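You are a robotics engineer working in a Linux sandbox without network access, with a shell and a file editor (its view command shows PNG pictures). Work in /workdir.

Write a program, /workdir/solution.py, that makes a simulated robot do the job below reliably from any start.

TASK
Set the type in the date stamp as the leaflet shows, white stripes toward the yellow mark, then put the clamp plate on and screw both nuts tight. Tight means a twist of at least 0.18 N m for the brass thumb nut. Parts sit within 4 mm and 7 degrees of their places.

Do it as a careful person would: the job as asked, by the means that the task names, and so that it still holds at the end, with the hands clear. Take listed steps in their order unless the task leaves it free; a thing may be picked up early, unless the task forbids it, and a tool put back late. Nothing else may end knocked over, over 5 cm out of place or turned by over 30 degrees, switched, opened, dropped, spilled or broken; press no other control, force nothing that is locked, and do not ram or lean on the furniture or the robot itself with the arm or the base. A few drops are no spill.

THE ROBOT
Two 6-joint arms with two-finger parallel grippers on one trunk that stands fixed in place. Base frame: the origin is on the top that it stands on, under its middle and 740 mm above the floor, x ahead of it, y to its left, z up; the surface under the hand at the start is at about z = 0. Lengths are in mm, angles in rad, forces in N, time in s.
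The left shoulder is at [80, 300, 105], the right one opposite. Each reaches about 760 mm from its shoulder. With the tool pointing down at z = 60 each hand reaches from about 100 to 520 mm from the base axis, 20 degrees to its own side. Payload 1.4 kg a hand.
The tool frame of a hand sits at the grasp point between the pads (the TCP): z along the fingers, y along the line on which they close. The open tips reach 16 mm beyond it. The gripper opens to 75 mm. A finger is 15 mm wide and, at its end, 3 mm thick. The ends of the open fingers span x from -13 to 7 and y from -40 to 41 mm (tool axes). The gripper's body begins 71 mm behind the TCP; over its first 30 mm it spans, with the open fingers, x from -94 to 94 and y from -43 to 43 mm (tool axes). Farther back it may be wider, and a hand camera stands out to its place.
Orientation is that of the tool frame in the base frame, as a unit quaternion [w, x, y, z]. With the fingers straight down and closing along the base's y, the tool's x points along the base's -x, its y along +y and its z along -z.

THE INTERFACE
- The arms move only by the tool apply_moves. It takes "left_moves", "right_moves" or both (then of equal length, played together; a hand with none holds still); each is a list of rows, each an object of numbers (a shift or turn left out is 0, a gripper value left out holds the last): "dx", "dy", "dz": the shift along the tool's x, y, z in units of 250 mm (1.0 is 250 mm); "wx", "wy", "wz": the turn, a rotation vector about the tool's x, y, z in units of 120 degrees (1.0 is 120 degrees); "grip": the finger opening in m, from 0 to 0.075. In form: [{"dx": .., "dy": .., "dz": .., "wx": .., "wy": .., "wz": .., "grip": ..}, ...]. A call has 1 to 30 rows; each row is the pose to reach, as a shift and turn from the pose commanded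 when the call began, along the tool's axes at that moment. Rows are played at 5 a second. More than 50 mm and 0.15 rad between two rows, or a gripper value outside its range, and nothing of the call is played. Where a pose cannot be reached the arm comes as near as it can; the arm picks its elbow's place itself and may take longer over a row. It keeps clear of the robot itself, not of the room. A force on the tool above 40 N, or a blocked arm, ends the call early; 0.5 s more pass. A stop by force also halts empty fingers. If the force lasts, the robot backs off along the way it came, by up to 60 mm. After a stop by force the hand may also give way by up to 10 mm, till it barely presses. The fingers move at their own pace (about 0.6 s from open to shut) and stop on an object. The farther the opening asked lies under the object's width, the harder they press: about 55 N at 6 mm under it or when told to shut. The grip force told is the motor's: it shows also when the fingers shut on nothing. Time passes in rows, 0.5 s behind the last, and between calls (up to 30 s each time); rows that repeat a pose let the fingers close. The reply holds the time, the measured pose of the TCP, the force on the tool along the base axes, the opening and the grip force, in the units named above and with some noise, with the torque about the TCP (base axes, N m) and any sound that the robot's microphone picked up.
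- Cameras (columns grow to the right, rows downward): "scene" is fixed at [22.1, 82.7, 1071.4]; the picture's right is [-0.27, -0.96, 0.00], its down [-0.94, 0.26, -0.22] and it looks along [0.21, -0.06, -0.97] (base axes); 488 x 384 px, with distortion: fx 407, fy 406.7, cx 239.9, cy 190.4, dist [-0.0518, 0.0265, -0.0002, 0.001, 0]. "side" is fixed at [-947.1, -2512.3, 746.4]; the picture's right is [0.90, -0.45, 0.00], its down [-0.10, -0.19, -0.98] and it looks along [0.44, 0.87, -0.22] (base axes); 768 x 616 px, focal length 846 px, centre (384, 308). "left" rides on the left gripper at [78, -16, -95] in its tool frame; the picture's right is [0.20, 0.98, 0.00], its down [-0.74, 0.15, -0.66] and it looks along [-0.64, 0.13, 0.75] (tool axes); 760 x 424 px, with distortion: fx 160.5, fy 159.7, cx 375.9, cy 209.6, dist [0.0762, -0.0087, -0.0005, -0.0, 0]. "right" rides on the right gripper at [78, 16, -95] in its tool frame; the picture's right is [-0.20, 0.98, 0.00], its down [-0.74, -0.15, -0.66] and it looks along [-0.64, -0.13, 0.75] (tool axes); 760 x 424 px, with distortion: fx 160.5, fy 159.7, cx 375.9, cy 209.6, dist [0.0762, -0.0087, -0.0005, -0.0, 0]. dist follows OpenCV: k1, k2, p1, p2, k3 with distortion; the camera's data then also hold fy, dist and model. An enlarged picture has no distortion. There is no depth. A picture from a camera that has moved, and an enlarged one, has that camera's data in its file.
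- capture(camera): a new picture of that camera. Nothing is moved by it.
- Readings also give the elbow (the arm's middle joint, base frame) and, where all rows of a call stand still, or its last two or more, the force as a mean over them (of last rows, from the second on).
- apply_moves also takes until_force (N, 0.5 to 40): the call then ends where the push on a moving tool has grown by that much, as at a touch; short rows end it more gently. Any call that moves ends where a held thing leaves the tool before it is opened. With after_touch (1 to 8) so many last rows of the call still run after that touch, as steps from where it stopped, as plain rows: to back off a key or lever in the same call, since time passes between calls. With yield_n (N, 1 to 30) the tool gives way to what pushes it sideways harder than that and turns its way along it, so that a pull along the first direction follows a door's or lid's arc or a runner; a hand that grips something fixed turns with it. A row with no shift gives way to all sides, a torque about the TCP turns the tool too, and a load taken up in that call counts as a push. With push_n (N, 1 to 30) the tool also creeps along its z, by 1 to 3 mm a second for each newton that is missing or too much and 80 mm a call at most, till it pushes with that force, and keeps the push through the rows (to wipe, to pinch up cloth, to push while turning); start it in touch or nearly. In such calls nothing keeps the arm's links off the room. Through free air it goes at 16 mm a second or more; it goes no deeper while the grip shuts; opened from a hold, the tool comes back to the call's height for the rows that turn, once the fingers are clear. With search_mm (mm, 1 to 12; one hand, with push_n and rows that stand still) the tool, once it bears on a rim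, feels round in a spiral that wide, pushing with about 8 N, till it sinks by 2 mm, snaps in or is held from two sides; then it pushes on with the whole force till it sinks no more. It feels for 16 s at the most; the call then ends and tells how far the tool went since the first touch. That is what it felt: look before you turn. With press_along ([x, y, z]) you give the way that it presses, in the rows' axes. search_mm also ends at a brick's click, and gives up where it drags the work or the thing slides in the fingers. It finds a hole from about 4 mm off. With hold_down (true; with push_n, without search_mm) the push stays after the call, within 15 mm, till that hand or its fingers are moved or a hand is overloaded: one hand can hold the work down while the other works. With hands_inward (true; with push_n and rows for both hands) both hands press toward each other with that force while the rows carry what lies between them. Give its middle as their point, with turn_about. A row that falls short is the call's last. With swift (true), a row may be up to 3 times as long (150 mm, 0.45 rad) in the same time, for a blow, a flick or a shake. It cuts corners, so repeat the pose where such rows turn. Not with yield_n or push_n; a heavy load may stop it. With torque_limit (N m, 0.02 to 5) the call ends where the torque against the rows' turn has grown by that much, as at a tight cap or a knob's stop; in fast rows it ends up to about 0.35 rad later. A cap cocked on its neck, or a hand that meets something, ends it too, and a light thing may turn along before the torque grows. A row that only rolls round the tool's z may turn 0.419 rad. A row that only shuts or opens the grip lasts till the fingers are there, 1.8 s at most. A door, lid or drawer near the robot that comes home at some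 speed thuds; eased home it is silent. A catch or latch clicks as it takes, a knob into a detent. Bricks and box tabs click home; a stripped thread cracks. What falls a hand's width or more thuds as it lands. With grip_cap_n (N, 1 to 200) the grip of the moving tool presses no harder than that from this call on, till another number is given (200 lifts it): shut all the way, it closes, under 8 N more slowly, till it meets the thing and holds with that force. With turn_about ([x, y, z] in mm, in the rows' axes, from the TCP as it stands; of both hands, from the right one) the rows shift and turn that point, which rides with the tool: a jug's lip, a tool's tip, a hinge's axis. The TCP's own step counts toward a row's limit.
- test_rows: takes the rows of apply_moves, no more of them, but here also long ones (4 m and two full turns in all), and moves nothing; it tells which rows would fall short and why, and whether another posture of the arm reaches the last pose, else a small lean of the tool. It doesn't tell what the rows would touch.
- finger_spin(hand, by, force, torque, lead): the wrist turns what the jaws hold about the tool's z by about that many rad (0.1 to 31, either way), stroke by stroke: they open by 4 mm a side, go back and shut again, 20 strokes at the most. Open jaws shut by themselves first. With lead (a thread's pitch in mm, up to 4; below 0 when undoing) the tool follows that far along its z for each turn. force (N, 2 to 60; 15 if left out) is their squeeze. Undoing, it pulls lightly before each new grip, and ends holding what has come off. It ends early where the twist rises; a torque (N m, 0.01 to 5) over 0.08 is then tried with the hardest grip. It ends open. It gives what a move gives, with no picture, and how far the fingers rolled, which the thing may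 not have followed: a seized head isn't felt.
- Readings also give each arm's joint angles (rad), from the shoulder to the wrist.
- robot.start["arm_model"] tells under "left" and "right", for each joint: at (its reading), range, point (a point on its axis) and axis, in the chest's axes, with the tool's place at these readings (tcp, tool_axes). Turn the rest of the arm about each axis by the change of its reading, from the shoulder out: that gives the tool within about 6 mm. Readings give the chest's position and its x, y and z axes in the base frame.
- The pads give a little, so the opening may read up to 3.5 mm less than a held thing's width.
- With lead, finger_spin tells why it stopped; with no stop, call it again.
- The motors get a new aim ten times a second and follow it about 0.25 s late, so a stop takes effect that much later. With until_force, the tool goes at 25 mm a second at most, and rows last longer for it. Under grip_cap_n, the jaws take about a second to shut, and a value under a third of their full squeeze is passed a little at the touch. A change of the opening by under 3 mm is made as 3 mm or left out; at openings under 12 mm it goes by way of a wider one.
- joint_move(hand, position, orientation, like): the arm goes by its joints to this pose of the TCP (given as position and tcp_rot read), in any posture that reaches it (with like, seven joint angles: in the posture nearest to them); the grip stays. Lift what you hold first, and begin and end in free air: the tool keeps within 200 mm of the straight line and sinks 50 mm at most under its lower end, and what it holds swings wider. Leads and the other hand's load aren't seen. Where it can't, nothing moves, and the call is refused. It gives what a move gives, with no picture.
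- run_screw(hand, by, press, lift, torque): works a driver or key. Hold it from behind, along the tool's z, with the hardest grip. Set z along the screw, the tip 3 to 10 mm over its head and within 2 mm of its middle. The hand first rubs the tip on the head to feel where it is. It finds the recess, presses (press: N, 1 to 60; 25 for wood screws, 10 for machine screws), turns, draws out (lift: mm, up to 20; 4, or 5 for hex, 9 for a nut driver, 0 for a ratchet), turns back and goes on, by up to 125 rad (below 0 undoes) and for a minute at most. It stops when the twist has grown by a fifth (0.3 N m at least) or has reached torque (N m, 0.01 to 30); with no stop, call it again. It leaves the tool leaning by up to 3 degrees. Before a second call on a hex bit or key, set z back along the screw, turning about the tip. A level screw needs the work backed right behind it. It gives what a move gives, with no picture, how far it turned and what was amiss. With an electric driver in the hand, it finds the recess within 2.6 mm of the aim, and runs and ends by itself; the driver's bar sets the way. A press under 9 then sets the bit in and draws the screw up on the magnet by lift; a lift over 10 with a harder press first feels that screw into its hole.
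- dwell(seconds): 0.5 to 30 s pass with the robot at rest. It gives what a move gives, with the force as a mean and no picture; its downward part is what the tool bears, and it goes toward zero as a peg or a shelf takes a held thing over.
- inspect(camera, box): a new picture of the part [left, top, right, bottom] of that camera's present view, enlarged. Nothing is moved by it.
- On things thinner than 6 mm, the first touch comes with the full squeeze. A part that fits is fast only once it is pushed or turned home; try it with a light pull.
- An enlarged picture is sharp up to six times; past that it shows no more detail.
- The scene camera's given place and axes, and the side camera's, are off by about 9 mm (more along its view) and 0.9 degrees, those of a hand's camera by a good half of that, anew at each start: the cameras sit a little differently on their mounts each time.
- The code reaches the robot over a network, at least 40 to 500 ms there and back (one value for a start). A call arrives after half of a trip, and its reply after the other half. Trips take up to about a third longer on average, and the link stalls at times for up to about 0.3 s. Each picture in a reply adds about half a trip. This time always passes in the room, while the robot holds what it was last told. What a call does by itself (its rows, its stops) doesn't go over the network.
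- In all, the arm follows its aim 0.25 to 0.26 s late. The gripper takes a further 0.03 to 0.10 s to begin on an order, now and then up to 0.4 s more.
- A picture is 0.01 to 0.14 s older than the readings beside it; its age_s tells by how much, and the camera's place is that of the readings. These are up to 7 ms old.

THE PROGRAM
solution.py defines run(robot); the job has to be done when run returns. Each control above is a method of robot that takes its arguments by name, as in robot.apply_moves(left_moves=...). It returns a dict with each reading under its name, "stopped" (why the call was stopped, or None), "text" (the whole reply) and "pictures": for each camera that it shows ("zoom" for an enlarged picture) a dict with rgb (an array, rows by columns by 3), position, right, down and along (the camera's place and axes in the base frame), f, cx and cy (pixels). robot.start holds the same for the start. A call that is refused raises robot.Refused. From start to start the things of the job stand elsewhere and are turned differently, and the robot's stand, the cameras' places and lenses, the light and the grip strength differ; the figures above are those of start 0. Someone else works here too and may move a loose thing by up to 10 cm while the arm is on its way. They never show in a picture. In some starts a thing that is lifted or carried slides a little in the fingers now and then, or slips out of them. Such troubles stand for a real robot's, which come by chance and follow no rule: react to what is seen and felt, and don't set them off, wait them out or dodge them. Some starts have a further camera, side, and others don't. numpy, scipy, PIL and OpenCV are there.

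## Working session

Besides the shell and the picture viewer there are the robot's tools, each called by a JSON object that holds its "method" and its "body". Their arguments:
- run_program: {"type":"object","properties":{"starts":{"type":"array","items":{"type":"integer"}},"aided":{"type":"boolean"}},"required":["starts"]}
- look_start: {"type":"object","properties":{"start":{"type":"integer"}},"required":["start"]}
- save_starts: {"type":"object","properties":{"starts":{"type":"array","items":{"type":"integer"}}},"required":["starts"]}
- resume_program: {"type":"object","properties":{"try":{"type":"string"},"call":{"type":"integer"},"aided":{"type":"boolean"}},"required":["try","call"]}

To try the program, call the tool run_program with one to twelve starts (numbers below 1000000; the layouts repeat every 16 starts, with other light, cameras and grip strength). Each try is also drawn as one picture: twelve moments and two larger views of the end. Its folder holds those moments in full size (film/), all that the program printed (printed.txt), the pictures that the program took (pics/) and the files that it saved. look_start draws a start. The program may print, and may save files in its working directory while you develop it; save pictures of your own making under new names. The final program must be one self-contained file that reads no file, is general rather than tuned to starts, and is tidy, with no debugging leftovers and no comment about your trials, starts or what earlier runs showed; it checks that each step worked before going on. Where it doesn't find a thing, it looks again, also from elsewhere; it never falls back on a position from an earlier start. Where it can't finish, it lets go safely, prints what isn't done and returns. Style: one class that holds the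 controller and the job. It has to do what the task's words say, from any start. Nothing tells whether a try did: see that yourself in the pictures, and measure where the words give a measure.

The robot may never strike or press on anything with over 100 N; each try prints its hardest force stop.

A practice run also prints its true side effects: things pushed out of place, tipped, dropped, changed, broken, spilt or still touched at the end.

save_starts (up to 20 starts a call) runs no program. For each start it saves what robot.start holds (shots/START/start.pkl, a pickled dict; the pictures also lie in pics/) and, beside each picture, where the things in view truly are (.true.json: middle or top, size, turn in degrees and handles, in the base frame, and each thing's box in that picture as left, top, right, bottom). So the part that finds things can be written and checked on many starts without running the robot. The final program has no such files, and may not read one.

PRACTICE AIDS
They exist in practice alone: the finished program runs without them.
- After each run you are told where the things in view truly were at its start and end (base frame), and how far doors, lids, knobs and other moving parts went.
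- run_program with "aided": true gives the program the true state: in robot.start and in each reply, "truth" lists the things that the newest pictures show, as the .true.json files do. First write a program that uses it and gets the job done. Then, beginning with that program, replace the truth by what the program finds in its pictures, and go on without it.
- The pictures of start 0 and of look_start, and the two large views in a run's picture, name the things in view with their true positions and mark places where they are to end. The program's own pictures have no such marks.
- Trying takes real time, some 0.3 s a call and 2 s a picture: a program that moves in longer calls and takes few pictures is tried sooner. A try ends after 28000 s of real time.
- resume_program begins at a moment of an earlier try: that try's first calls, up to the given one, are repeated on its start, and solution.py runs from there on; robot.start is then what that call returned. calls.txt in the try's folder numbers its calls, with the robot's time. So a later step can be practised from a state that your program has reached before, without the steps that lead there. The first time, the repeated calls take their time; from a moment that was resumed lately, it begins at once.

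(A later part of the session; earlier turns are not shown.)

View /workdir/runs/012_start0/film.png

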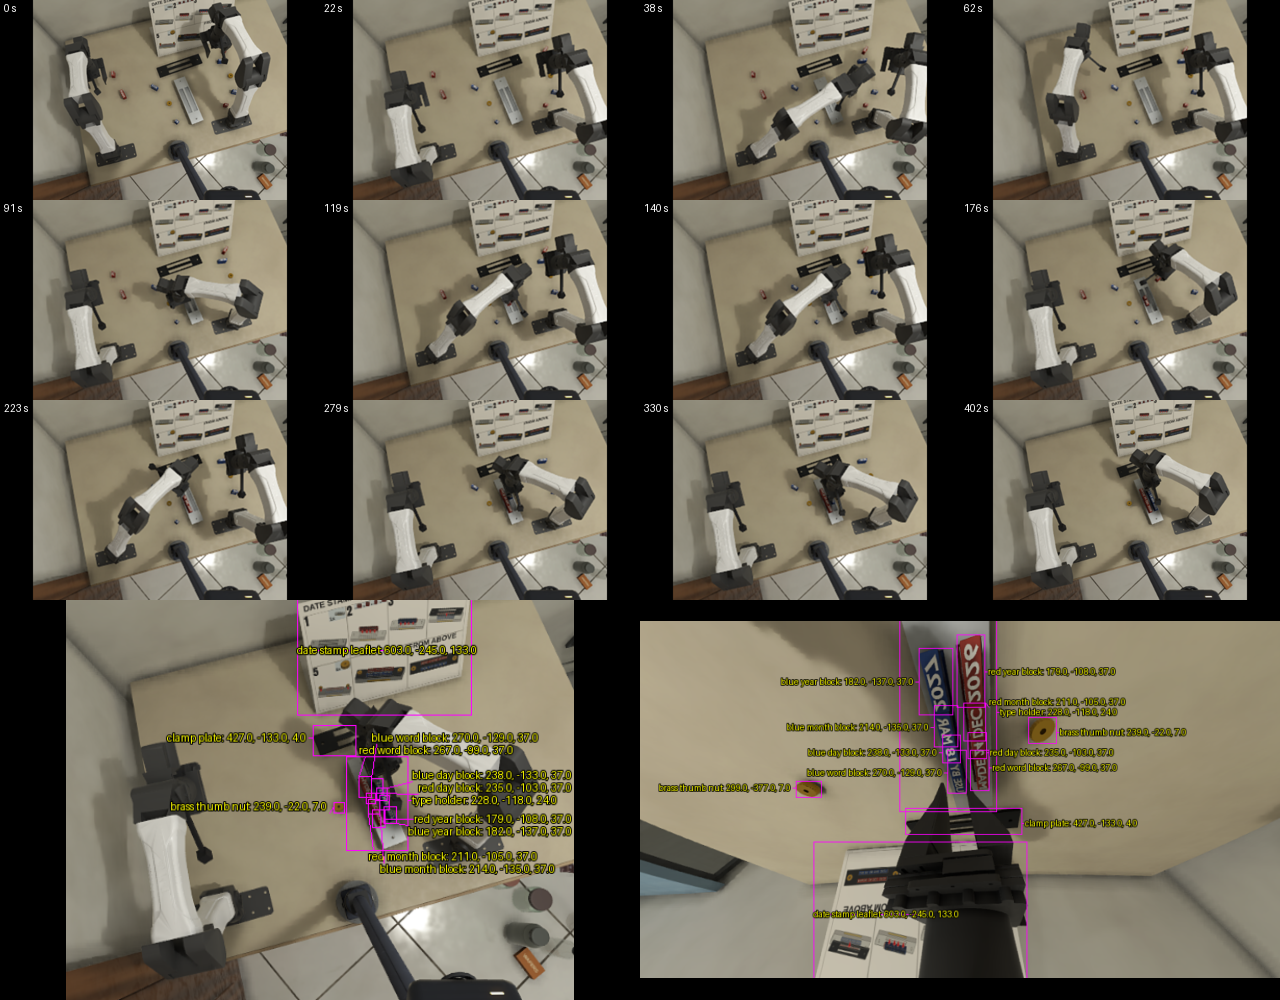

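```bash
cd /workdir; wc src/*.py; cat src/a_math.py
```

```text
  298  2001 13848 src/a_math.py
  611  3863 34678 src/b_see.py
  315  2030 18192 src/c_move.py
  251  1288 11907 src/d_job.py
  100   614  5485 src/z_debug.py
 1575  9796 84110 total
"""Set the type in the date stamp, put the clamp plate on and screw both nuts tight.

One Kalman filter holds the poses of the parts together with the errors of the cameras and of the
joint readings; it is fed by fitting the parts' outlines to enlarged pictures.  A small planner
chooses hand and grasp, and sets a part down to take it anew where no single grasp will do.
Lengths are in mm, angles in rad, and poses are 4 x 4 matrices.
"""
import itertools
from types import SimpleNamespace as Record

import cv2
import numpy as np
from numpy.linalg import inv, norm
from scipy.spatial import ConvexHull
from scipy.spatial.transform import Rotation

X, Y, Z = np.eye(3)
SAME = np.eye(4)


# ---------------------------------------------------------------------------------- geometry

def pose(shift=(0, 0, 0), turn=(0, 0, 0)):
    result = np.eye(4)
    result[:3, :3] = cv2.Rodrigues(np.array(turn, float))[0]
    result[:3, 3] = shift
    return result


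def moved(frame, step):
    """The frame after a step (shift, rotation vector) along its own axes."""
    return frame @ pose(step[:3], step[3:])


def between(first, second):
    """The step that takes one frame to another."""
    change = inv(first) @ second
    return np.r_[change[:3, 3], Rotation.from_matrix(change[:3, :3]).as_rotvec()]


def adjoint(local):
    """The matrix that turns a small step of a frame into that of a frame riding on it."""
    result = np.kron(np.eye(2), local[:3, :3].T)
    result[:3, 3:] = local[:3, :3].T @ np.cross(local[:3, 3], np.eye(3))
    return result


def carry(frame, points):
    return np.asarray(points) @ np.swapaxes(frame[..., :3, :3], -1, -2) + frame[..., None, :3, 3]


def unit(vectors):
    return vectors / norm(vectors, axis=-1, keepdims=True)


def spins(count):
    return np.array([pose(turn=2 * np.pi * k / count * Z) for k in range(count)])


def box(xs, ys, zs):
    return np.array(list(itertools.product(xs, ys, zs)), float)


def ring(radius, height, count=24):
    return carry(spins(count), [[radius, 0, height]])[:, 0]


def solid(points):
    """The planes (outward normal, offset) that bound the convex hull of the points."""
    return np.unique(ConvexHull(points).equations.round(5), axis=0)


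def entry(planes, eye, points, margin=0.0):
    """Where rays from the eye enter a solid: 1 at the points, infinite where they miss it."""
    gap = margin - planes @ np.r_[eye, 1]
    rate = (points - eye) @ planes[:, :3].T + 1e-9
    first = np.where(rate < 0, gap / rate, 0).max(-1)
    last = np.where(rate > 0, gap / rate, np.inf).min(-1)
    return np.where(first < last, first, np.inf)


# --------------------------------------------------------------------------------- the robot

UPPER_ARM, FOREARM, WRIST, HAND, OFFSET = 264.0, (245.0, 0.0, 60.0), 73.95, 166.3, 44.0
LINKS = [((0, 0, 0), Z), ((20, 0, 0), Y), ((0, 0, UPPER_ARM), Y), (FOREARM, Y),
         ((WRIST, 0, 0), Z), ((0, 0, 0), X)]
FLANGE = pose((HAND, 0, -OFFSET), np.pi / 2 * Y)
DOWN = pose(turn=np.pi * Y)
JOINT_ZERO = np.array([0, 0, np.pi / 2, 0, np.pi / 2, 0])
JOINT_SIGNS = {"left": (-1, 1, 1, 1, 1, -1), "right": (1, 1, 1, 1, -1, 1)}
# First guess of reading minus command for falling and for rising joints; refined as the arm moves.
JOINT_LAG = 1e-3 * np.array([[5, 15, 5, 7, 7, 7], [-5, -7, -12, -4, -7, -7]])
FOLDED = np.array([0, -0.35, 0.32, 1.25, 0, 0])
# A finger's cross sections: z, least and greatest x, thickness.
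FINGER = [(16, -5.5, 5.1, 2.9), (13.6, -8.3, 5.15, 3.3), (-9, -25.7, 5.7, 7), (-50, -58, 10, 21),
          (-71, -90, 10, 21)]


def arm_frames(base, joints):
    """The frames of the six joints and of the tool, for one posture or many."""
    joints = np.asarray(joints)
    frames = [base]
    for k, (offset, axis) in enumerate(LINKS):
        angle = joints[..., k, None, None]
        cross = np.pad(np.cross(np.eye(3), axis), (0, 1))
        frames.append(frames[-1] @ (pose(offset) + np.sin(angle) * cross
                                    + (1 - np.cos(angle)) * (cross @ cross)))
    return frames[1:] + [frames[-1] @ FLANGE]


def arm_joints(base, tool):
    """The elbow-up posture for one tool pose or many; NaN beyond the arm's length."""
    along, across = tool[..., :3, 2], tool[..., :3, 0]
    centre = tool[..., :3, 3] - HAND * along - OFFSET * across - base[:3, 3]
    swing = np.arctan2(centre[..., 1], centre[..., 0])
    ahead = np.stack([np.cos(swing), np.sin(swing), 0 * swing], -1)
    aside = np.cross(Z, ahead)
    bend = np.arcsin(np.clip((along * aside).sum(-1), -1, 1))
    pitch = np.arctan2(-along[..., 2], (along * ahead).sum(-1))
    out = norm(centre[..., :2], axis=-1) - LINKS[1][0][0] - WRIST * np.cos(pitch)
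    up = centre[..., 2] + WRIST * np.sin(pitch)
    span = np.hypot(out, up)
    cosine = (UPPER_ARM ** 2 + span ** 2 - norm(FOREARM) ** 2) / (2 * UPPER_ARM * span)
    shoulder = np.arctan2(out, up) - np.arccos(np.where(abs(cosine) < 1, cosine, np.nan))
    forearm = np.arctan2(FOREARM[2], FOREARM[0]) - np.arctan2(
        up - UPPER_ARM * np.cos(shoulder), out - UPPER_ARM * np.sin(shoulder))
    below = -np.sin(pitch)[..., None] * ahead - np.cos(pitch)[..., None] * Z
    roll = np.arctan2((across * np.cross(along, below)).sum(-1), (across * below).sum(-1))
    return np.stack([swing, shoulder, forearm - shoulder, pitch - forearm, bend, roll], -1)


def finger_points(sections, side, gap):
    return np.vstack([box((back, front), side * (gap / 2 + np.array([0, thick])), [z])
                      for z, back, front, thick in sections])


def hand_spheres(side, gap):
    """Spheres (x, y, z, radius) in the tool frame that cover fingers, gripper and camera."""
    finger = [(3.5, 14.5, 1.5), (-4.5, 14.5, 1.5), (3, 7, 2.7), (-4, 7, 2.7), (-11, 7, 2.7),
              (2, -4, 4), (-8, -4, 4), (-18, -4, 4), (1, -19, 7), (-13, -19, 7), (-27, -19, 7),
              (0, -38, 11), (-20, -38, 11), (-40, -38, 11), (-4, -58, 14), (-34, -58, 14),
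              (-64, -60, 14)]
    spheres = [(x, s * (gap / 2 + 0.8 * r), z, r) for s in (-1, 1) for x, z, r in finger]
    spheres += [(x, y, -90, 23) for x in (-74, -44, -12) for y in (-24, 24)]
    spheres += [(-OFFSET, 0, -128, 40), (10, -8 * side, -132, 16), (45, -12 * side, -118, 16),
                (80, -16 * side, -97, 20)]
    return np.array(spheres)


# --------------------------------------------------------------------------------- the parts

SLOT_FLOOR, HOLDER_TOP, STUD_TOP, STUD_X, SLOT_Y = 20.0, 30.0, 47.0, 103.0, 15.0
BLOCK_HEIGHT, PLATE_THICKNESS, NUT_HEIGHT = 33.0, 7.0, 14.0
# The leaflet's steps: the red row away from the yellow mark, then the blue one, each from the
# left as seen from the mark.
ROWS = {"red": SLOT_Y, "blue": -SLOT_Y}
BLOCK_LENGTHS = {"year": 36, "month": 28, "day": 19, "word": 46}
# The short blocks go in first, while there is room beside them for the fingers.
SETTING_ORDER = ("day", "month", "year", "word")
# For each kind of edge: the mix of red, green and blue that drops across it from inside to
# outside, and how large a drop is a clear one, as a share of the picture's brightness.
EDGE_KINDS = {"red": ((1, -1.15, 0), 0.15), "blue": ((-1, 0, 1), 0.15),
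              "brass": ((0.5, 0.5, -1.25), 0.15), "dark": ((-0.33, -0.33, -0.33), 0.25),
              "hollow": ((-0.33, -0.33, -0.33), 0.07), "rim": ((0.33, 0.33, 0.33), 0.1)}


def tints(rgb, level):
    """For each colour of the parts, where the pixels have it."""
    red, green, blue = np.moveaxis(np.log(rgb + 8), -1, 0)
    return {"red": (red - green > 0.45) & (green - blue < 0.45), "blue": blue - red > 0.25,
            "brass": (green - blue > 0.7) & (red - green < 0.7),
            "dark": rgb.mean(-1) < 0.65 * level}


def hull_edges(points, kind):
    """Edges of a convex body; each is in outline where just one of its faces is seen."""
    hull = ConvexHull(points)
    faces = hull.equations
    return [(*points[np.delete(hull.simplices[i], k)], faces[i], faces[j],
             faces[i, :3] + faces[j, :3], kind)
            for i, others in enumerate(hull.neighbors) for k, j in enumerate(others)
            if i < j and faces[i, :3] @ faces[j, :3] < 0.999]


def flat_edges(corners, kind):
    """Edges of a polygon that lies in a top face."""
    top, never = np.r_[Z, -corners[0, 2]], np.array([0, 0, 0, -1])
    return [(a, b, top, never, (a + b) / 2 - corners.mean(0), kind)
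            for a, b in zip(corners, np.roll(corners, 1, 0))]


def make_shape(colour, bodies, edges, spacing, rounding=0.0):
    """A union of convex bodies with points along its edges."""
    samples = []
    for a, b, *rest in edges:
        count = max(1, round(norm(b - a) / spacing))
        samples += [(a + (b - a) * (k + 0.5) / count, (b - a) / count, *rest) for k in range(count)]
    point, stride, face, other_face, outward, kind = map(np.array, zip(*samples))
    corners = np.vstack(bodies)
    low, high = corners.min(0) - rounding, corners.max(0) + rounding
    return Record(colour=colour, corners=corners, rounding=rounding, top=bodies[0][:, 2].max(),
                  centre=(low + high) / 2, radius=norm(high - low) / 2,
                  solids=[solid(body) - [0, 0, 0, rounding] for body in bodies],
                  bounds=solid(corners) - [0, 0, 0, rounding], point=point, stride=stride,
                  face=face, other_face=other_face, outward=outward, kind=kind,
                  grasps=[], rests=[SAME], twins=SAME[None], mark=None)


def make_grasps(closing, width, point, pinch, leans):
    """Grasps that put the tool's point `pinch` on `point`, leaning about the closing line."""
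    return [Record(tool=pose(point, turn * Z) @ pose(turn=np.radians(lean) * Y) @ DOWN
                   @ pose(-np.array(pinch)), width=width)
            for turn in closing for lean in leans]


def block_shape(colour, length):
    inner = np.array([-1, 1]) * (length / 2 - 0.8)
    bodies = [box(inner, (-8.2, 8.2), (0.8, 9.2)), box(inner, (-6.2, 6.2), (0.8, BLOCK_HEIGHT - 0.8))]
    shape = make_shape(colour, bodies, [e for b in bodies for e in hull_edges(b, colour)], 1.6, 0.8)
    leans = (0, -12, 12, 24, 34, 42, 48, -24, -42, 66, -66, 132, -132, 156, -156, 180)
    shape.grasps = (make_grasps((0, np.pi), 14, (0, 0, 23), (-5, 0, 8), leans)
                    + make_grasps((np.pi / 2, -np.pi / 2), length, (0, 0, 17), (0, 0, 13), leans))
    lying = [(1.66 * X), (-1.66 * X), (np.pi / 2 * Y), (-np.pi / 2 * Y), (np.pi * X)]
    for turn in lying:
        points = carry(pose(turn=turn), shape.corners)
        shape.rests.append(pose((*-points.mean(0)[:2], 0.8 - points[:, 2].min()), turn))
    shape.mark = Record(y=7.1, half=0.3 * length, z=23, plain=14, height=4.5, mix=(0, 1, 0))
    return shape


def nut_shape():
    body = np.vstack([ring(12.9, 0), ring(12.9, NUT_HEIGHT - 2), ring(12.3, NUT_HEIGHT)])
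    edges = [e for e in hull_edges(body, "brass") if e[0][2] + e[1][2] > 0]
    edges += flat_edges(ring(3.3, NUT_HEIGHT, 12), "hollow")
    shape = make_shape("brass", [body], edges, 2)
    shape.grasps = make_grasps([0], 26, (0, 0, 7), (0, 0, 12), (0, -12, 12, 24, 34, 42, 48, -24, -42))
    shape.rests.append(pose((0, 0, 12.8), np.pi / 2 * Y) @ pose(-7 * Z))
    shape.twins = spins(24)
    return shape


def plate_shape():
    spans = [((-122, -66), (-29, 29)), ((66, 122), (-29, 29)), ((-122, 122), (-29, -22.75)),
             ((-122, 122), (22.75, 29)), ((-122, 122), (-7.25, 7.25))]
    bodies = [box(xs, ys, (0, PLATE_THICKNESS)) for xs, ys in spans]
    shape = make_shape("dark", bodies, [e for b in bodies for e in hull_edges(b, "dark")], 3.5)
    shape.grasps = make_grasps([0], 58, (0, 0, 1.5), (0, 0, 16), (0, -10, 10, 20, -20, 30))
    shape.twins = spins(2)
    return shape


def holder_shape():
    def rectangle(xs, ys):
        return box(xs, ys, [HOLDER_TOP])[[0, 1, 3, 2]]
    edges = flat_edges(rectangle((-122, 122), (-31, 31)), "rim")
    for y in ROWS.values():
        edges += flat_edges(rectangle((-66, 66), (y - 9.8, y + 9.8)), "hollow")
    studs = [box((x - 3, x + 3), (-3, 3), (HOLDER_TOP, STUD_TOP)) for x in (-STUD_X, STUD_X)]
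    shape = make_shape("grey", [box((-122, 122), (-31, 31), (0, HOLDER_TOP)), *studs], edges, 3)
    shape.grasps = make_grasps((0, np.pi), 62, (0, 0, 8), (-3, 0, 16), (0, -12, 12, 24))
    shape.mark = Record(y=31.3, half=52, z=12, plain=26, height=10, mix=(0, 1, -1))
    return shape


def fingertip_shape(gap):
    bodies = [finger_points(FINGER[:3], side, gap) for side in (-1, 1)]
    edges = [e for b in bodies for e in hull_edges(b, "dark") if max(e[0][2], e[1][2]) > 0]
    return make_shape("dark", bodies, edges, 0.8)


def lattice(xs, ys, z, weights):
    """Template points for a search: x, y, z and the weights of greyness and of darkness."""
    return [(x, y, z, *weights) for x in xs for y in ys]


def slab_template(z, weights):
    xs = np.linspace(-112, 112, 9)
    against = -0.9 * np.array(weights)
    return np.array(lattice(xs, (-24, 0, 24), z, weights) + lattice(xs, (-42, 42), z, against)
                    + lattice((-134, 134), np.linspace(-24, 24, 5), z, against))


def leaflet_template():
    """A pale sheet that slopes up from the table, with rows of dark pictures on it."""
    xs = np.linspace(-190, 190, 11)
    rows = [(xs, z, (0.5, -0.5)) for z in (18, 96, 140)]
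    rows += [(xs, 208, (0.5, 0)), ((-70, -40, -10, 20, 85, 115, 145, 175), 60, (0, 1.6)),
             ((125, 155, 185), 178, (0, 1.2))]
    sheet = [point for row, z, weights in rows for point in lattice(row, [0.59 * z - 96], z, weights)]
    return np.array(sheet + lattice(xs, [-114], 0, (-1.4, 0))
                    + lattice((-232, 232), (-95, -70), 0, (-1.6, 0)))


LEAFLET = np.vstack([box((-210, 210), (-97, 97), [0]), box((-210, 210), (55, 70), [266])])
POLE_FOOT = np.vstack([ring(50, 0, 12), ring(50, 90, 12)])
POLE = np.vstack([ring(32, 90, 8), ring(26, 750, 8) - 80 * X])
```

```bash
cd /workdir; cat src/b_see.py
```

```text
class DateStampJob:
    """The controller (estimating, seeing, moving, planning) and the job that is done with it."""

    def __init__(self, robot):
        self.robot = robot
        self.random = np.random.default_rng(0)
        self.covariance = np.zeros((0, 0))
        self.nodes = []
        self.lenses = robot.start["pictures"]
        place = self.given_pose(self.lenses["scene"])
        self.cameras = {"scene": self.add_node("scene camera", None, place, 12, 0.013)}
        self.arms = [self.add_arm("left", 1), self.add_arm("right", -1)]
        self.holder = self.add_part("holder", holder_shape(), [])
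        self.blocks = []
        for colour, y in ROWS.items():
            ends = dict(zip(BLOCK_LENGTHS, np.cumsum(list(BLOCK_LENGTHS.values()))))
            for name in SETTING_ORDER:
                length = BLOCK_LENGTHS[name]
                place = pose((ends[name] - length / 2 - max(ends.values()) / 2, y, SLOT_FLOOR))
                self.blocks.append(self.add_part(f"{colour} {name} block",
                                                 block_shape(colour, length), [place]))
        self.plate = self.add_part("clamp plate", plate_shape(), [pose(HOLDER_TOP * Z)])
        studs = [pose((x, 0, HOLDER_TOP + PLATE_THICKNESS)) for x in (-STUD_X, STUD_X)]
        self.nuts = [self.add_part(f"nut {k}", nut_shape(), studs) for k in (1, 2)]
        self.parts = [self.holder, *self.blocks, self.plate, *self.nuts]
        # Fixed obstacles: bounding planes and the distance to keep from them.
        self.fixtures = {"pole foot": (solid(POLE_FOOT), 6), "pole": (solid(POLE), 10)}
        for arm in self.arms:
            plate = carry(arm.base, box((-37, 37), (-101, 101), (-105, -93)))
            self.fixtures[arm.name + " plate"] = (solid(plate), 3)
        self.leaflet = None
        self.table = None
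        self.tight = []

    # ------------------------------------------------------------------------- estimating

    def add_state(self, deviations):
        known = len(self.covariance)
        self.covariance = np.pad(self.covariance, (0, len(deviations)))
        self.covariance[known:, known:] = np.diag(np.square(deviations))
        return slice(known, known + len(deviations))

    def add_node(self, name, parent, local, shift_error, turn_error):
        """A frame whose pose on its parent (a part, an arm, or None for the base) is estimated."""
        state = self.add_state(np.repeat([shift_error, turn_error], 3))
        node = Record(name=name, parent=parent, local=local, state=state)
        self.nodes.append(node)
        return node

    def add_part(self, name, shape, places):
        part = self.add_node(name, None, SAME, 1, 1)
        vars(part).update(shape=shape, places=places, known=False, facing=0, failures=[])
        return part

    def add_arm(self, name, side):
        ranges = np.delete(self.robot.start["arm_model"][name]["range"], 2, 0)
        lowest, highest = np.sort((ranges.T - JOINT_ZERO) * JOINT_SIGNS[name], 0)
        lowest[2] = -1.08    # the elbow stays bent
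        arm = Record(name=name, side=side, base=pose((60, 300 * side, 105)), lowest=lowest,
                     highest=highest, offset=np.zeros(6), drift=np.zeros(6),
                     offsets=self.add_state([0.03] * 6), drifts=self.add_state([0.004] * 6),
                     lag=JOINT_LAG.copy(), rising=np.ones(6, int), held=None, astray=True)
        self.read(arm, self.robot.start)
        arm.command = arm.reading
        arm.pictured = (arm.reading, arm.rising)
        arm.mount = pose((77.8, -16.1 * side, -95.1))
        along = unit(np.array([-0.643, 0.1335 * side, 0.7543]))
        right = unit(np.cross(along, Z))
        arm.mount[:3, :3] = np.c_[right, np.cross(along, right), along]
        self.cameras[name] = self.add_node(name + " camera", arm, arm.mount, 4.5, 0.007)
        return arm

    def read(self, arm, reply):
        tool = pose(reply[arm.name + "_position"])
        tool[:3, :3] = Rotation.from_quat(np.roll(reply[arm.name + "_tcp_rot"], -1)).as_matrix()
        arm.reading = arm_joints(arm.base, tool)
        arm.gap, arm.angles = reply[arm.name + "_finger_gap"], reply[arm.name + "_joint angles"]

    @staticmethod
    def posture(arm):
        """The true joint angles as far as they are known."""
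        return arm.reading + arm.offset + arm.drift

    def where(self, node):
        """The pose of a part, a camera or an arm's tool in the base frame."""
        if node is None:
            return SAME
        if hasattr(node, "reading"):
            return arm_frames(node.base, self.posture(node))[-1]
        return self.where(node.parent) @ node.local

    def sensitivity(self, node):
        """How that pose changes with the filter's state."""
        result = np.zeros((6, len(self.covariance)))
        if hasattr(node, "reading"):
            *frames, tool = arm_frames(node.base, self.posture(node))
            result[:, node.offsets] = result[:, node.drifts] = np.transpose(
                [adjoint(inv(frame) @ tool)[:, 3:] @ axis for frame, (_, axis) in zip(frames, LINKS)])
        elif node is not None:
            result = adjoint(node.local) @ self.sensitivity(node.parent)
            if node.state is not None:
                result[:, node.state] += np.eye(6)
        return result

    def expectation(self, part, camera):
        """A part's pose as seen from a camera, with its sensitivity and its covariance."""
        seen = inv(self.where(camera)) @ self.where(part)
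        slope = self.sensitivity(part) - adjoint(seen) @ self.sensitivity(camera)
        return seen, slope, slope @ self.covariance @ slope.T

    def loosen(self, part, deviations, forget=False):
        """Add doubt to a part's pose: shifts and turns along and about its parent's axes."""
        if forget:
            self.covariance[part.state] = 0
            self.covariance[:, part.state] = 0
        axes = np.kron(np.eye(2), part.local[:3, :3])
        self.covariance[part.state, part.state] += axes.T @ np.diag(np.square(deviations)) @ axes

    def attach(self, part, parent, place, deviations):
        """Note that a part now rides on `parent`, at about this pose in the base frame."""
        part.parent, part.local, part.known = parent, inv(self.where(parent)) @ place, True
        self.loosen(part, deviations, forget=True)

    def relabel(self, part, twin):
        """Describe a part by a frame in which it looks the same."""
        part.local = part.local @ twin
        self.covariance[part.state] = adjoint(twin) @ self.covariance[part.state]
        self.covariance[:, part.state] = self.covariance[:, part.state] @ adjoint(twin).T

    def absorb(self, part, camera, fit):
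        """The iterated Kalman update with a fitted outline."""
        total = np.zeros(len(self.covariance))
        for _ in range(3):
            seen, slope, spread = self.expectation(part, camera)
            gain = self.covariance @ slope.T @ inv(np.eye(6) + fit.information @ spread)
            step = gain @ (fit.information @ (between(seen, fit.seen) + slope @ total) + fit.pull) - total
            total += step
            for node in self.nodes:
                node.local = moved(node.local, step[node.state])
            for arm in self.arms:
                arm.offset, arm.drift = arm.offset + step[arm.offsets], arm.drift + step[arm.drifts]
        self.covariance -= gain @ fit.information @ slope @ self.covariance
        self.covariance = (self.covariance + self.covariance.T) / 2

    def age(self, arm):
        """Sag and backlash change with the posture and with the way that each joint last went."""
        reading, rising = arm.pictured
        travel = norm(arm.reading - reading)
        kept = np.exp(-travel)
        arm.drift = kept * arm.drift
        self.covariance[arm.drifts] *= kept
        self.covariance[:, arm.drifts] *= kept
        self.covariance[arm.drifts, arm.drifts] += np.diag(
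            0.004 ** 2 * (1 - kept ** 2 + (rising != arm.rising)) + min(travel + 0.0005, 0.0015) ** 2)
        arm.pictured = (arm.reading, arm.rising)

    # ----------------------------------------------------------------------------- seeing

    @staticmethod
    def given_pose(picture):
        result = pose(picture["position"])
        axes = np.c_[picture["right"], picture["down"], picture["along"]]
        result[:3, :3] = Rotation.from_matrix(axes).as_matrix()
        return result

    def lens_pixels(self, name, points):
        """Where points in a camera's frame lie in its plain, distorted picture."""
        lens = self.lenses[name]
        matrix = np.array([[lens["f"], 0, lens["cx"]], [0, lens.get("fy", lens["f"]), lens["cy"]], Z])
        rays = np.c_[np.clip(points[:, :2] / np.maximum(points[:, 2:], 1), -2, 2), np.ones(len(points))]
        return cv2.projectPoints(rays, np.zeros(3), np.zeros(3), matrix,
                                 np.array(lens.get("dist", [0] * 5), float))[0][:, 0]

    def photo(self, name, points=None, border=0, corner=None):
        """An undistorted picture: of all in view, enlarged round some points, or of one corner."""
        camera = self.cameras[name]
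        size = np.array(self.lenses[name]["rgb"].shape[1::-1])
        low, high = np.zeros(2), size
        if corner is not None:
            low = 0.44 * size * corner
            high = low + 0.56 * size
        if points is not None:
            points = np.vstack([points + step for step in np.r_[np.eye(3), -np.eye(3)] * border])
            pixels = np.clip(self.lens_pixels(name, carry(inv(self.where(camera)), points)), 0, size)
            half = size * np.clip((np.ptp(pixels, axis=0) / size).max(), 1 / 6, 1) / 2
            middle = np.clip((pixels.min(0) + pixels.max(0)) / 2, half, size - half)
            low, high = middle - half, middle + half
        reply = self.robot.inspect(camera=name, box=[int(v) for v in (*low, *high)])
        picture = reply["pictures"]["zoom"]
        arm = camera.parent
        if arm is not None:
            arm.reading = arm_joints(arm.base, self.given_pose(picture) @ inv(arm.mount))
            self.age(arm)
        rgb = cv2.GaussianBlur(picture["rgb"].astype(np.float32), (0, 0), 0.7)
        return Record(name=name, camera=camera, rgb=rgb, f=picture["f"],
                      level=np.percentile(rgb.mean(2), 65), size=np.array(rgb.shape[1::-1]),
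                      centre=np.array([picture["cx"], picture["cy"]]))

    @staticmethod
    def pixels(view, points):
        return points[..., :2] / np.maximum(points[..., 2:], 1) * view.f + view.centre

    @staticmethod
    def sample(image, pixels):
        grid = pixels.reshape(len(pixels), -1, 2).astype(np.float32)
        values = cv2.remap(image, grid, None, cv2.INTER_LINEAR, borderMode=cv2.BORDER_REPLICATE)
        return values.reshape(pixels.shape[:-1] + image.shape[2:])

    def ground(self, view, pixel, height):
        """The point at that height in the base frame which a pixel shows."""
        camera = self.where(view.camera)
        ray = camera[:3, :3] @ np.r_[(pixel - view.centre) / view.f, 1]
        return camera[:3, 3] + ray * (height - camera[2, 3]) / min(ray[2], -1e-3)

    def behind_robot(self, camera, points, margin=0):
        """Which points a camera can't see for the arms, its own fingers or the pole."""
        eye = self.where(camera)[:3, 3]
        rays, lengths = unit(points - eye), norm(points - eye, axis=1)
        hidden = np.zeros(len(points), bool)
        for name in ("pole", "pole foot"):
            hidden |= entry(self.fixtures[name][0], eye, points, margin) < 1
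        for arm in self.arms:
            centres, radii = self.spheres(arm, self.posture(arm), arm.gap)
            if camera.parent is arm:
                keep = (norm(centres - eye, axis=1) > radii + 55) & (radii > 20)
                centres, radii = centres[keep], radii[keep]
                to_tool = inv(self.where(arm))
                for side, sections in itertools.product((-1, 1), (FINGER[:3], FINGER[2:])):
                    planes = solid(finger_points(sections, side, arm.gap))
                    hidden |= entry(planes @ to_tool, eye, points, 1.2) < 1
            along = rays @ (centres - eye).T
            near = ((centres - eye) ** 2).sum(1) - along ** 2 < (radii + margin) ** 2
            hidden |= (near & (along > 0) & (along < lengths[:, None])).any(1)
        return hidden

    def hidden(self, part, camera, points):
        """Which points are covered, or stand against something of the part's own colour."""
        if part.state is None:
            return np.zeros(len(points), bool)
        eye = self.where(camera)[:3, 3]
        hidden = self.behind_robot(camera, points)
        if "leaflet" in self.fixtures:
            hidden |= entry(self.fixtures["leaflet"][0], eye, points) < 1
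        for other in self.parts:
            if other.known and other is not part:
                to_other = inv(self.where(other))
                limit = np.inf if other.shape.colour == part.shape.colour else 1
                for planes in other.shape.solids:
                    hidden |= entry(planes @ to_other, eye, points, 0.8) < limit
        return hidden

    def outline(self, part, view, seen):
        """The points of a part's outline that a picture should show if it has this pose."""
        shape, eye = part.shape, inv(seen)[:, 3]
        keep = (shape.face @ eye > 0) != (shape.other_face @ eye > 0)
        point, kind = shape.point[keep], shape.kind[keep]
        across = np.cross(unit(point - eye[:3]), shape.stride[keep])
        out = unit(across) * np.sign((across * shape.outward[keep]).sum(1))[:, None]
        point = point + shape.rounding * out
        probe = point + 0.7 * out
        free = np.all([entry(planes, eye[:3], probe) == np.inf for planes in shape.solids], 0)
        in_camera = carry(seen, point)
        pixel = self.pixels(view, in_camera)
        keep = ((free | (kind != shape.colour)) & (in_camera[:, 2] > 15)
                & (pixel > 4).all(1) & (pixel < view.size - 5).all(1))
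        scale = view.f / np.maximum(in_camera[:, 2], 1)
        weight = np.minimum(norm(across, axis=1) * scale / 4, 1)
        whole = weight[free | (kind != shape.colour)].sum()
        keep[keep] = ~self.hidden(part, view.camera, carry(self.where(view.camera) @ seen, probe[keep]))
        normal = (out @ seen[:3, :3].T)[keep, :2]
        scale = scale[keep] / norm(normal, axis=1)
        slope = np.c_[out, np.cross(point, out)][keep] * scale[:, None]
        if shape.colour == "brass":
            slope[:, 5] = 0
        return Record(pixel=pixel[keep], normal=unit(normal), slope=slope, scale=scale,
                      kind=kind[keep], weight=weight[keep], share=weight[keep].sum() / whole)

    def edge_scores(self, view, outline, reach):
        """Along each outline point's normal: how clear an edge is at each pixel, and its exact place."""
        steps = np.arange(-reach - 3, reach + 4)
        normal = outline.normal[:, None, None]
< truncated lines 282-362 >
...iew):
        """See on which long side the stripe or yellow mark is, and count that side as -y."""
        mark, place = part.shape.mark, self.where(part)
        if mark is None:
            return
        seen = inv(self.where(view.camera)) @ place
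        eye = inv(seen)[:3, 3]
        side = np.sign(eye[1])
        heights = [mark.plain, *(mark.z + mark.height * np.linspace(-0.75, 0.75, 7))]
        points = np.array([box(np.linspace(-mark.half, mark.half, 15), [side * mark.y], [z]) for z in heights])
        pixels = self.pixels(view, carry(seen, points))
        clear = ~self.hidden(part, view.camera, carry(place, points).reshape(-1, 3)).reshape(points.shape[:2])
        clear = (clear & (pixels > 2).all(2) & (pixels < view.size - 3).all(2)).all(0)
        if abs(eye[1]) < mark.y or clear.sum() < 7:
            return
        lengthwise = unit(pixels[-1, -1] - pixels[-1, 0])
        thickness = abs((pixels[-2, 7] - pixels[2, 7]) @ (lengthwise[::-1] * [1, -1]))
        lines = np.median(np.log(self.sample(view.rgb, pixels[:, clear]) + 8) @ mark.mix, axis=1)
        contrast = lines[1:].max() - lines[0]
        if contrast > 0.5 and thickness > 3:
            part.facing -= 2 * side
        elif contrast < 0.2 and thickness > 6 and abs(unit(eye)[1]) > 0.3:
            part.facing += side
        if part.facing < 0 and part.parent not in self.arms:
            part.facing *= -1
            self.relabel(part, pose(turn=np.pi * Z))

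    def blobs(self, view, colour):
        """Patches of a colour that are about as large as a block or a nut and lie near the table."""
        mask = tints(view.rgb, view.level)[colour].astype(np.uint8)
        eye = self.where(view.camera)[:3, 3]
        join = 2 * int(1.5 * view.f / norm(eye - self.ground(view, view.size / 2, 12)) + 1) + 1
        mask = cv2.morphologyEx(mask, cv2.MORPH_CLOSE, np.ones((join, join), np.uint8))
        found = []
        for contour in cv2.findContours(mask, cv2.RETR_EXTERNAL, cv2.CHAIN_APPROX_SIMPLE)[0]:
            rim = cv2.convexHull(contour)[:, 0].astype(float)
            middle = (rim.min(0) + rim.max(0)) / 2
            spot = self.ground(view, middle, 12)
            scale = view.f / carry(inv(self.where(view.camera)), [spot])[0, 2]
            area = (cv2.contourArea(contour) + cv2.arcLength(contour, True) / 2) / scale ** 2
            in_reach = min(norm((spot - arm.base[:3, 3])[:2]) for arm in self.arms) < 830 and spot[0] > -130
            printed = entry(self.fixtures["leaflet"][0], eye, spot[None], -8)[0] < 1
            if 70 < area < 6000 and in_reach and not printed:
                found.append(Record(rim=rim, middle=middle, spot=spot, scale=scale))
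        return found

    def guesses(self, view, blob, parts):
        """Which of these parts, resting how, would look like the blob: (misfit, part, pose), best first."""
        fan = ring(1, 0)[:, :2]
        extent = (blob.rim @ fan.T).max(0) + 0.5
        to_camera = inv(self.where(view.camera))
        result = []
        for part in parts:
            shape = part.shape
            for rest in shape.rests:
                places = spins(48) @ rest
                height = carry(rest, [shape.centre])[0, 2]
                places[:, :2, 3] += self.ground(view, blob.middle, height)[:2]
                pixels = self.pixels(view, carry(to_camera @ places, shape.corners))
                excess = extent - (pixels @ fan.T).max(1) - shape.rounding * blob.scale
                shift = excess @ fan * 2 / len(fan)
                excess -= shift @ fan.T
                excess -= np.clip(excess.mean(1, keepdims=True), -1.5, 1.5)
                misfit = excess.std(1) / blob.scale + abs(excess.mean(1)) / blob.scale / 2
                best = misfit.argmin()
                places[best, :3, 3] += (self.ground(view, blob.middle + shift[best], height)
                                        - self.ground(view, blob.middle, height))
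                result.append((misfit[best] + 0.8 * (rest[2, 2] < 0.9), part, places[best]))
        return sorted(result, key=lambda guess: guess[0])

    def try_guess(self, part, view, place, error):
        """Fit a part that is supposed to rest at about this place."""
        seen = inv(self.where(view.camera)) @ place
        slope = adjoint(seen) @ self.sensitivity(view.camera)
        axes = np.kron(np.eye(2), place[:3, :3])
        spread = axes.T @ np.diag(np.square([error, error, 0.5, 0.01, 0.01, error / part.shape.radius])) @ axes
        ray = np.r_[unit(inv(seen)[:3, 3]), 0, 0, 0]
        doubt = slope @ self.covariance @ slope.T
        spread[3:, 3:] += doubt[3:, 3:]
        return self.fit(part, view, seen, spread + 2 * np.outer(ray, ray) * np.trace(doubt[:3, :3]))

    def accept_guess(self, part, view, place, fit):
        """Take over a fit that was made from a guess: the part was moved if it isn't where it was."""
        seen, _, spread = self.expectation(part, view.camera)
        twin = min(spins(2), key=lambda twin: norm(between(seen, fit.seen @ twin)[3:]))
        if part in self.nuts:
            twin = twin @ pose(turn=between(fit.seen @ twin, seen)[5] * Z)
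        fit.seen, turn = fit.seen @ twin, adjoint(twin)
        fit.information, fit.pull = turn @ fit.information @ turn.T, turn @ fit.pull
        offset = between(seen, fit.seen)
        doubt = spread + inv(fit.information + np.diag(np.repeat([0.01, 30], 3)))
        if not part.known or offset @ inv(doubt) @ offset > 25:
            for other in self.loose():
                if norm(self.where(other)[:3, 3] - place[:3, 3]) < 12:
                    other.known = False
            self.attach(part, None, place @ twin, (40, 40, 0.4, 0.004, 0.004, 0.3))
            part.facing = 0
        self.absorb(part, view.camera, fit)
        self.read_mark(part, view)

    def loose(self):
        return [part for part in self.parts if part.known and part.parent is None]

    def whole(self, view, blob, colour):
        """Whether a blob is neither cut by the picture's border nor partly covered."""
        rim = blob.rim + 2.5 * blob.scale * unit(blob.rim - blob.middle + 1e-6)
        if (rim < 1).any() or (rim > view.size - 2).any():
            return False
        points = np.array([self.ground(view, pixel, 6) for pixel in rim])
        eye = self.where(view.camera)[:3, 3]
        covered = any((entry(part.shape.solids[0] @ inv(self.where(part)), eye, points, -3) < 1).any()
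                      for part in self.parts if part.known and part.shape.colour != colour)
        margin = 16 if view.name == "scene" else 3
        return not covered and not self.behind_robot(view.camera, points, margin).any()

    def identify(self, view, blob, colour):
        """Make out which part a blob of an enlarged picture is, and take its pose; gives the part."""
        parts = [p for p in self.parts if p.shape.colour == colour and (p.parent is None or not p.known)]
        if colour == "brass":
            parts = sorted(parts, key=lambda p: norm(self.where(p)[:3, 3] - blob.spot) if p.known else 45)[:1]
        trials = []
        for misfit, part, place in self.guesses(view, blob, parts)[:3] * self.whole(view, blob, colour):
            fit = self.try_guess(part, view, place, 1.5) if misfit < 2.5 else None
            if self.convincing(fit) and fit.share > 0.55 and fit.support > 0.75:
                trials.append((fit.support - 0.1 * misfit, part, place, fit))
        if not trials:
            return None
        _, part, place, fit = max(trials, key=lambda trial: trial[0])
        self.accept_guess(part, view, place, fit)
        return part

    def scan(self, view, template, cell, yaws):
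        """The places on the table at which a template of greyness and darkness matches best."""
        xs, ys = np.arange(-400, 1150, cell), np.arange(-950, 1000, cell)
        floor = np.stack(np.meshgrid(xs, ys, [0.0], indexing="ij"), -1)[:, :, 0]
        layers = {}
        for z in sorted({0, *template[:, 2]}):
            points = (floor + z * Z).reshape(-1, 3)
            in_camera = carry(inv(self.where(view.camera)), points)
            pixels = self.pixels(view, in_camera)
            shown = (in_camera[:, 2] > 20) & (pixels > 0).all(1) & (pixels < view.size - 1).all(1)
            shown[shown] = ~self.behind_robot(view.camera, points[shown], 10)
            rgb = np.log(self.sample(view.rgb, pixels.reshape(len(xs), -1, 2)) + 8)
            looks = np.stack([rgb[..., 2] - rgb[..., 0], -rgb.mean(2)], -1)
            shown = shown.reshape(looks.shape[:2])
            if z == 0:
                table = np.median(looks[shown & (norm(floor[..., :2] - (280, 50), axis=2) < 320)], axis=0)
            grey, dark = np.moveaxis(np.clip((looks - table - (0.08, 0.45)) / (0.06, 0.25), -1, 1), -1, 0)
            layers[z] = np.stack([np.minimum(grey, -dark), dark]).astype(np.float32) * shown
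        rim = int(np.ceil(norm(template[:, :2], axis=1).max() / cell))
        total = np.zeros((len(yaws), len(xs) - 2 * rim, len(ys) - 2 * rim), np.float32)
        for sums, yaw in zip(total, yaws):
            cells = rim + np.rint(carry(pose(turn=yaw * Z), template[:, :3])[:, :2] / cell).astype(int)
            for (i, j), (z, *weights) in zip(cells, template[:, 2:]):
                for layer, weight in zip(layers[z], weights):
                    if weight:
                        sums += np.float32(weight) * layer[i:i + sums.shape[0], j:j + sums.shape[1]]
        found, apart = [], int(50 / cell)
        for _ in range(4):
            k, i, j = np.unravel_index(total.argmax(), total.shape)
            found.append((total[k, i, j] / abs(template[:, 3:]).sum(),
                          pose((xs[i + rim], ys[j + rim], 0), yaws[k] * Z)))
            total[:, max(i - apart, 0):i + apart, max(j - apart, 0):j + apart] = -np.inf
        return found

    def find_leaflet(self, view):
        """Find the leaflet, which stands with its back to a wall; tells how well it matched."""
        score, place = self.scan(view, leaflet_template(), 10, np.radians(np.arange(-210, 31, 3)))[0]
        if self.leaflet is None or score > self.leaflet.score:
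            self.leaflet = Record(score=score, seen=inv(self.where(view.camera)) @ place)
        return self.leaflet.score

    def map_room(self):
        """Fence off the leaflet, the wall behind it, and all that is well to the side of the things."""
        place = self.where(self.cameras["scene"]) @ self.leaflet.seen
        self.fixtures["leaflet"] = (solid(LEAFLET) @ inv(place), 12)
        self.fixtures["wall"] = (np.array([[0, -1, 0, 100]]) @ inv(place), 12)
        points = np.vstack([carry(place, box((-190, 190), [-100], [0])), [0, 0, 0],
                            *(arm.base[:3, 3] for arm in self.arms),
                            *(carry(self.where(part), part.shape.corners) for part in self.loose())])
        self.table = solid(np.vstack([points * (1, 1, 0) + z * Z for z in (-900, 900)]))
        for name, way in (("left side", -place[:3, 0]), ("right side", place[:3, 0])):
            self.fixtures[name] = (np.r_[-way, (points @ way).max() + 150][None], 5)

    def discover(self, name):
        """Take a closer look at all that a camera shows and that isn't accounted for."""
        view = self.photo(name)
        for part, weights in ((self.plate, (0, 1)), (self.holder, (1, 0))):
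            if not part.known:
                template = slab_template(part.shape.top, weights)
                for score, place in self.scan(view, template, 5, np.radians(np.arange(0, 180, 4))):
                    if score > 0.42 and not part.known:
                        close = self.photo(name, carry(place, part.shape.corners), 25)
                        fit = self.try_guess(part, close, place, 4)
                        if self.convincing(fit) and fit.share > 0.45 and fit.support > 0.72:
                            self.accept_guess(part, close, place, fit)
        corners = [(0, 0), (0, 1), (1, 0), (1, 1)] if name == "scene" else []
        for corner in [None, *corners]:
            if all(part.known for part in self.blocks + self.nuts):
                break
            view = view if corner is None else self.photo(name, corner=corner)
            for blob, colour in self.strangers(view):
                if self.whole(view, blob, colour):
                    self.notice(self.photo(name, blob.spot[None], 50))

    def strangers(self, view):
        """The blobs of a picture where no part of their colour (nor the yellow mark) is known to be."""
        for colour in ("red", "blue", "brass"):
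            for blob in self.blobs(view, colour):
                eye = self.where(view.camera)[:3, 3]
                if all(entry(part.shape.bounds @ inv(self.where(part)), eye, blob.spot[None], 2)[0] == np.inf
                       for part in self.parts if part.known
                       and (part.shape.colour == colour or (part is self.holder and colour == "brass"))):
                    yield blob, colour

    def notice(self, view):
        for blob, colour in self.strangers(view):
            self.identify(view, blob, colour)

    def close_up(self, name, part, border=10):
        doubt = np.trace(self.expectation(part, self.cameras[name])[2][:3, :3]) ** 0.5
        return self.photo(name, carry(self.where(part), part.shape.corners), border + 2 * doubt)

    def look(self, name, part):
        """Picture a part and refine its pose; tells whether it was made out."""
        view = self.close_up(name, part)
        colour = part.shape.colour
        if part.parent is None and colour in ("red", "blue", "brass"):
            for blob in sorted(self.blobs(view, colour),
                               key=lambda blob: norm(blob.spot - self.where(part)[:3, 3]))[:2]:
                if self.identify(view, blob, colour) is part:
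                    return True
        return part.known and self.track(part, view)

    def find_fingertips(self, arm):
        """The fingertips in a hand's picture show how its camera sits."""
        tips = Record(name="fingertips", parent=arm, local=SAME, state=None, shape=fingertip_shape(arm.gap))
        return self.track(tips, self.close_up(arm.name, tips, 0))

    def spheres(self, arm, joints, gap):
        """Centres and radii of spheres that cover an arm from hand to foot, for one posture or many."""
        frames = arm_frames(arm.base, joints)
        hand = hand_spheres(arm.side, gap)
        links = [(frames[6], hand),
                 (frames[3], np.array([(WRIST, 0, 8, 40), (WRIST, 0, -20, 34), (0, 0, 0, 40)])),
                 (frames[2], np.array([(x, 0, 60, 36) for x in (50, 95, 140, 185)] + [(15, 0, 35, 48)])),
                 (frames[1], np.array([(0, 0, 255, 50)] + [(0, 0, z, 36) for z in (200, 150, 100, 50, 0)])),
                 (frames[0], np.array([(0, 0, -62, 40)]))]
        return (np.concatenate([carry(frame, balls[:, :3]) for frame, balls in links], -2),
                np.concatenate([balls[:, 3] for _, balls in links]))
```

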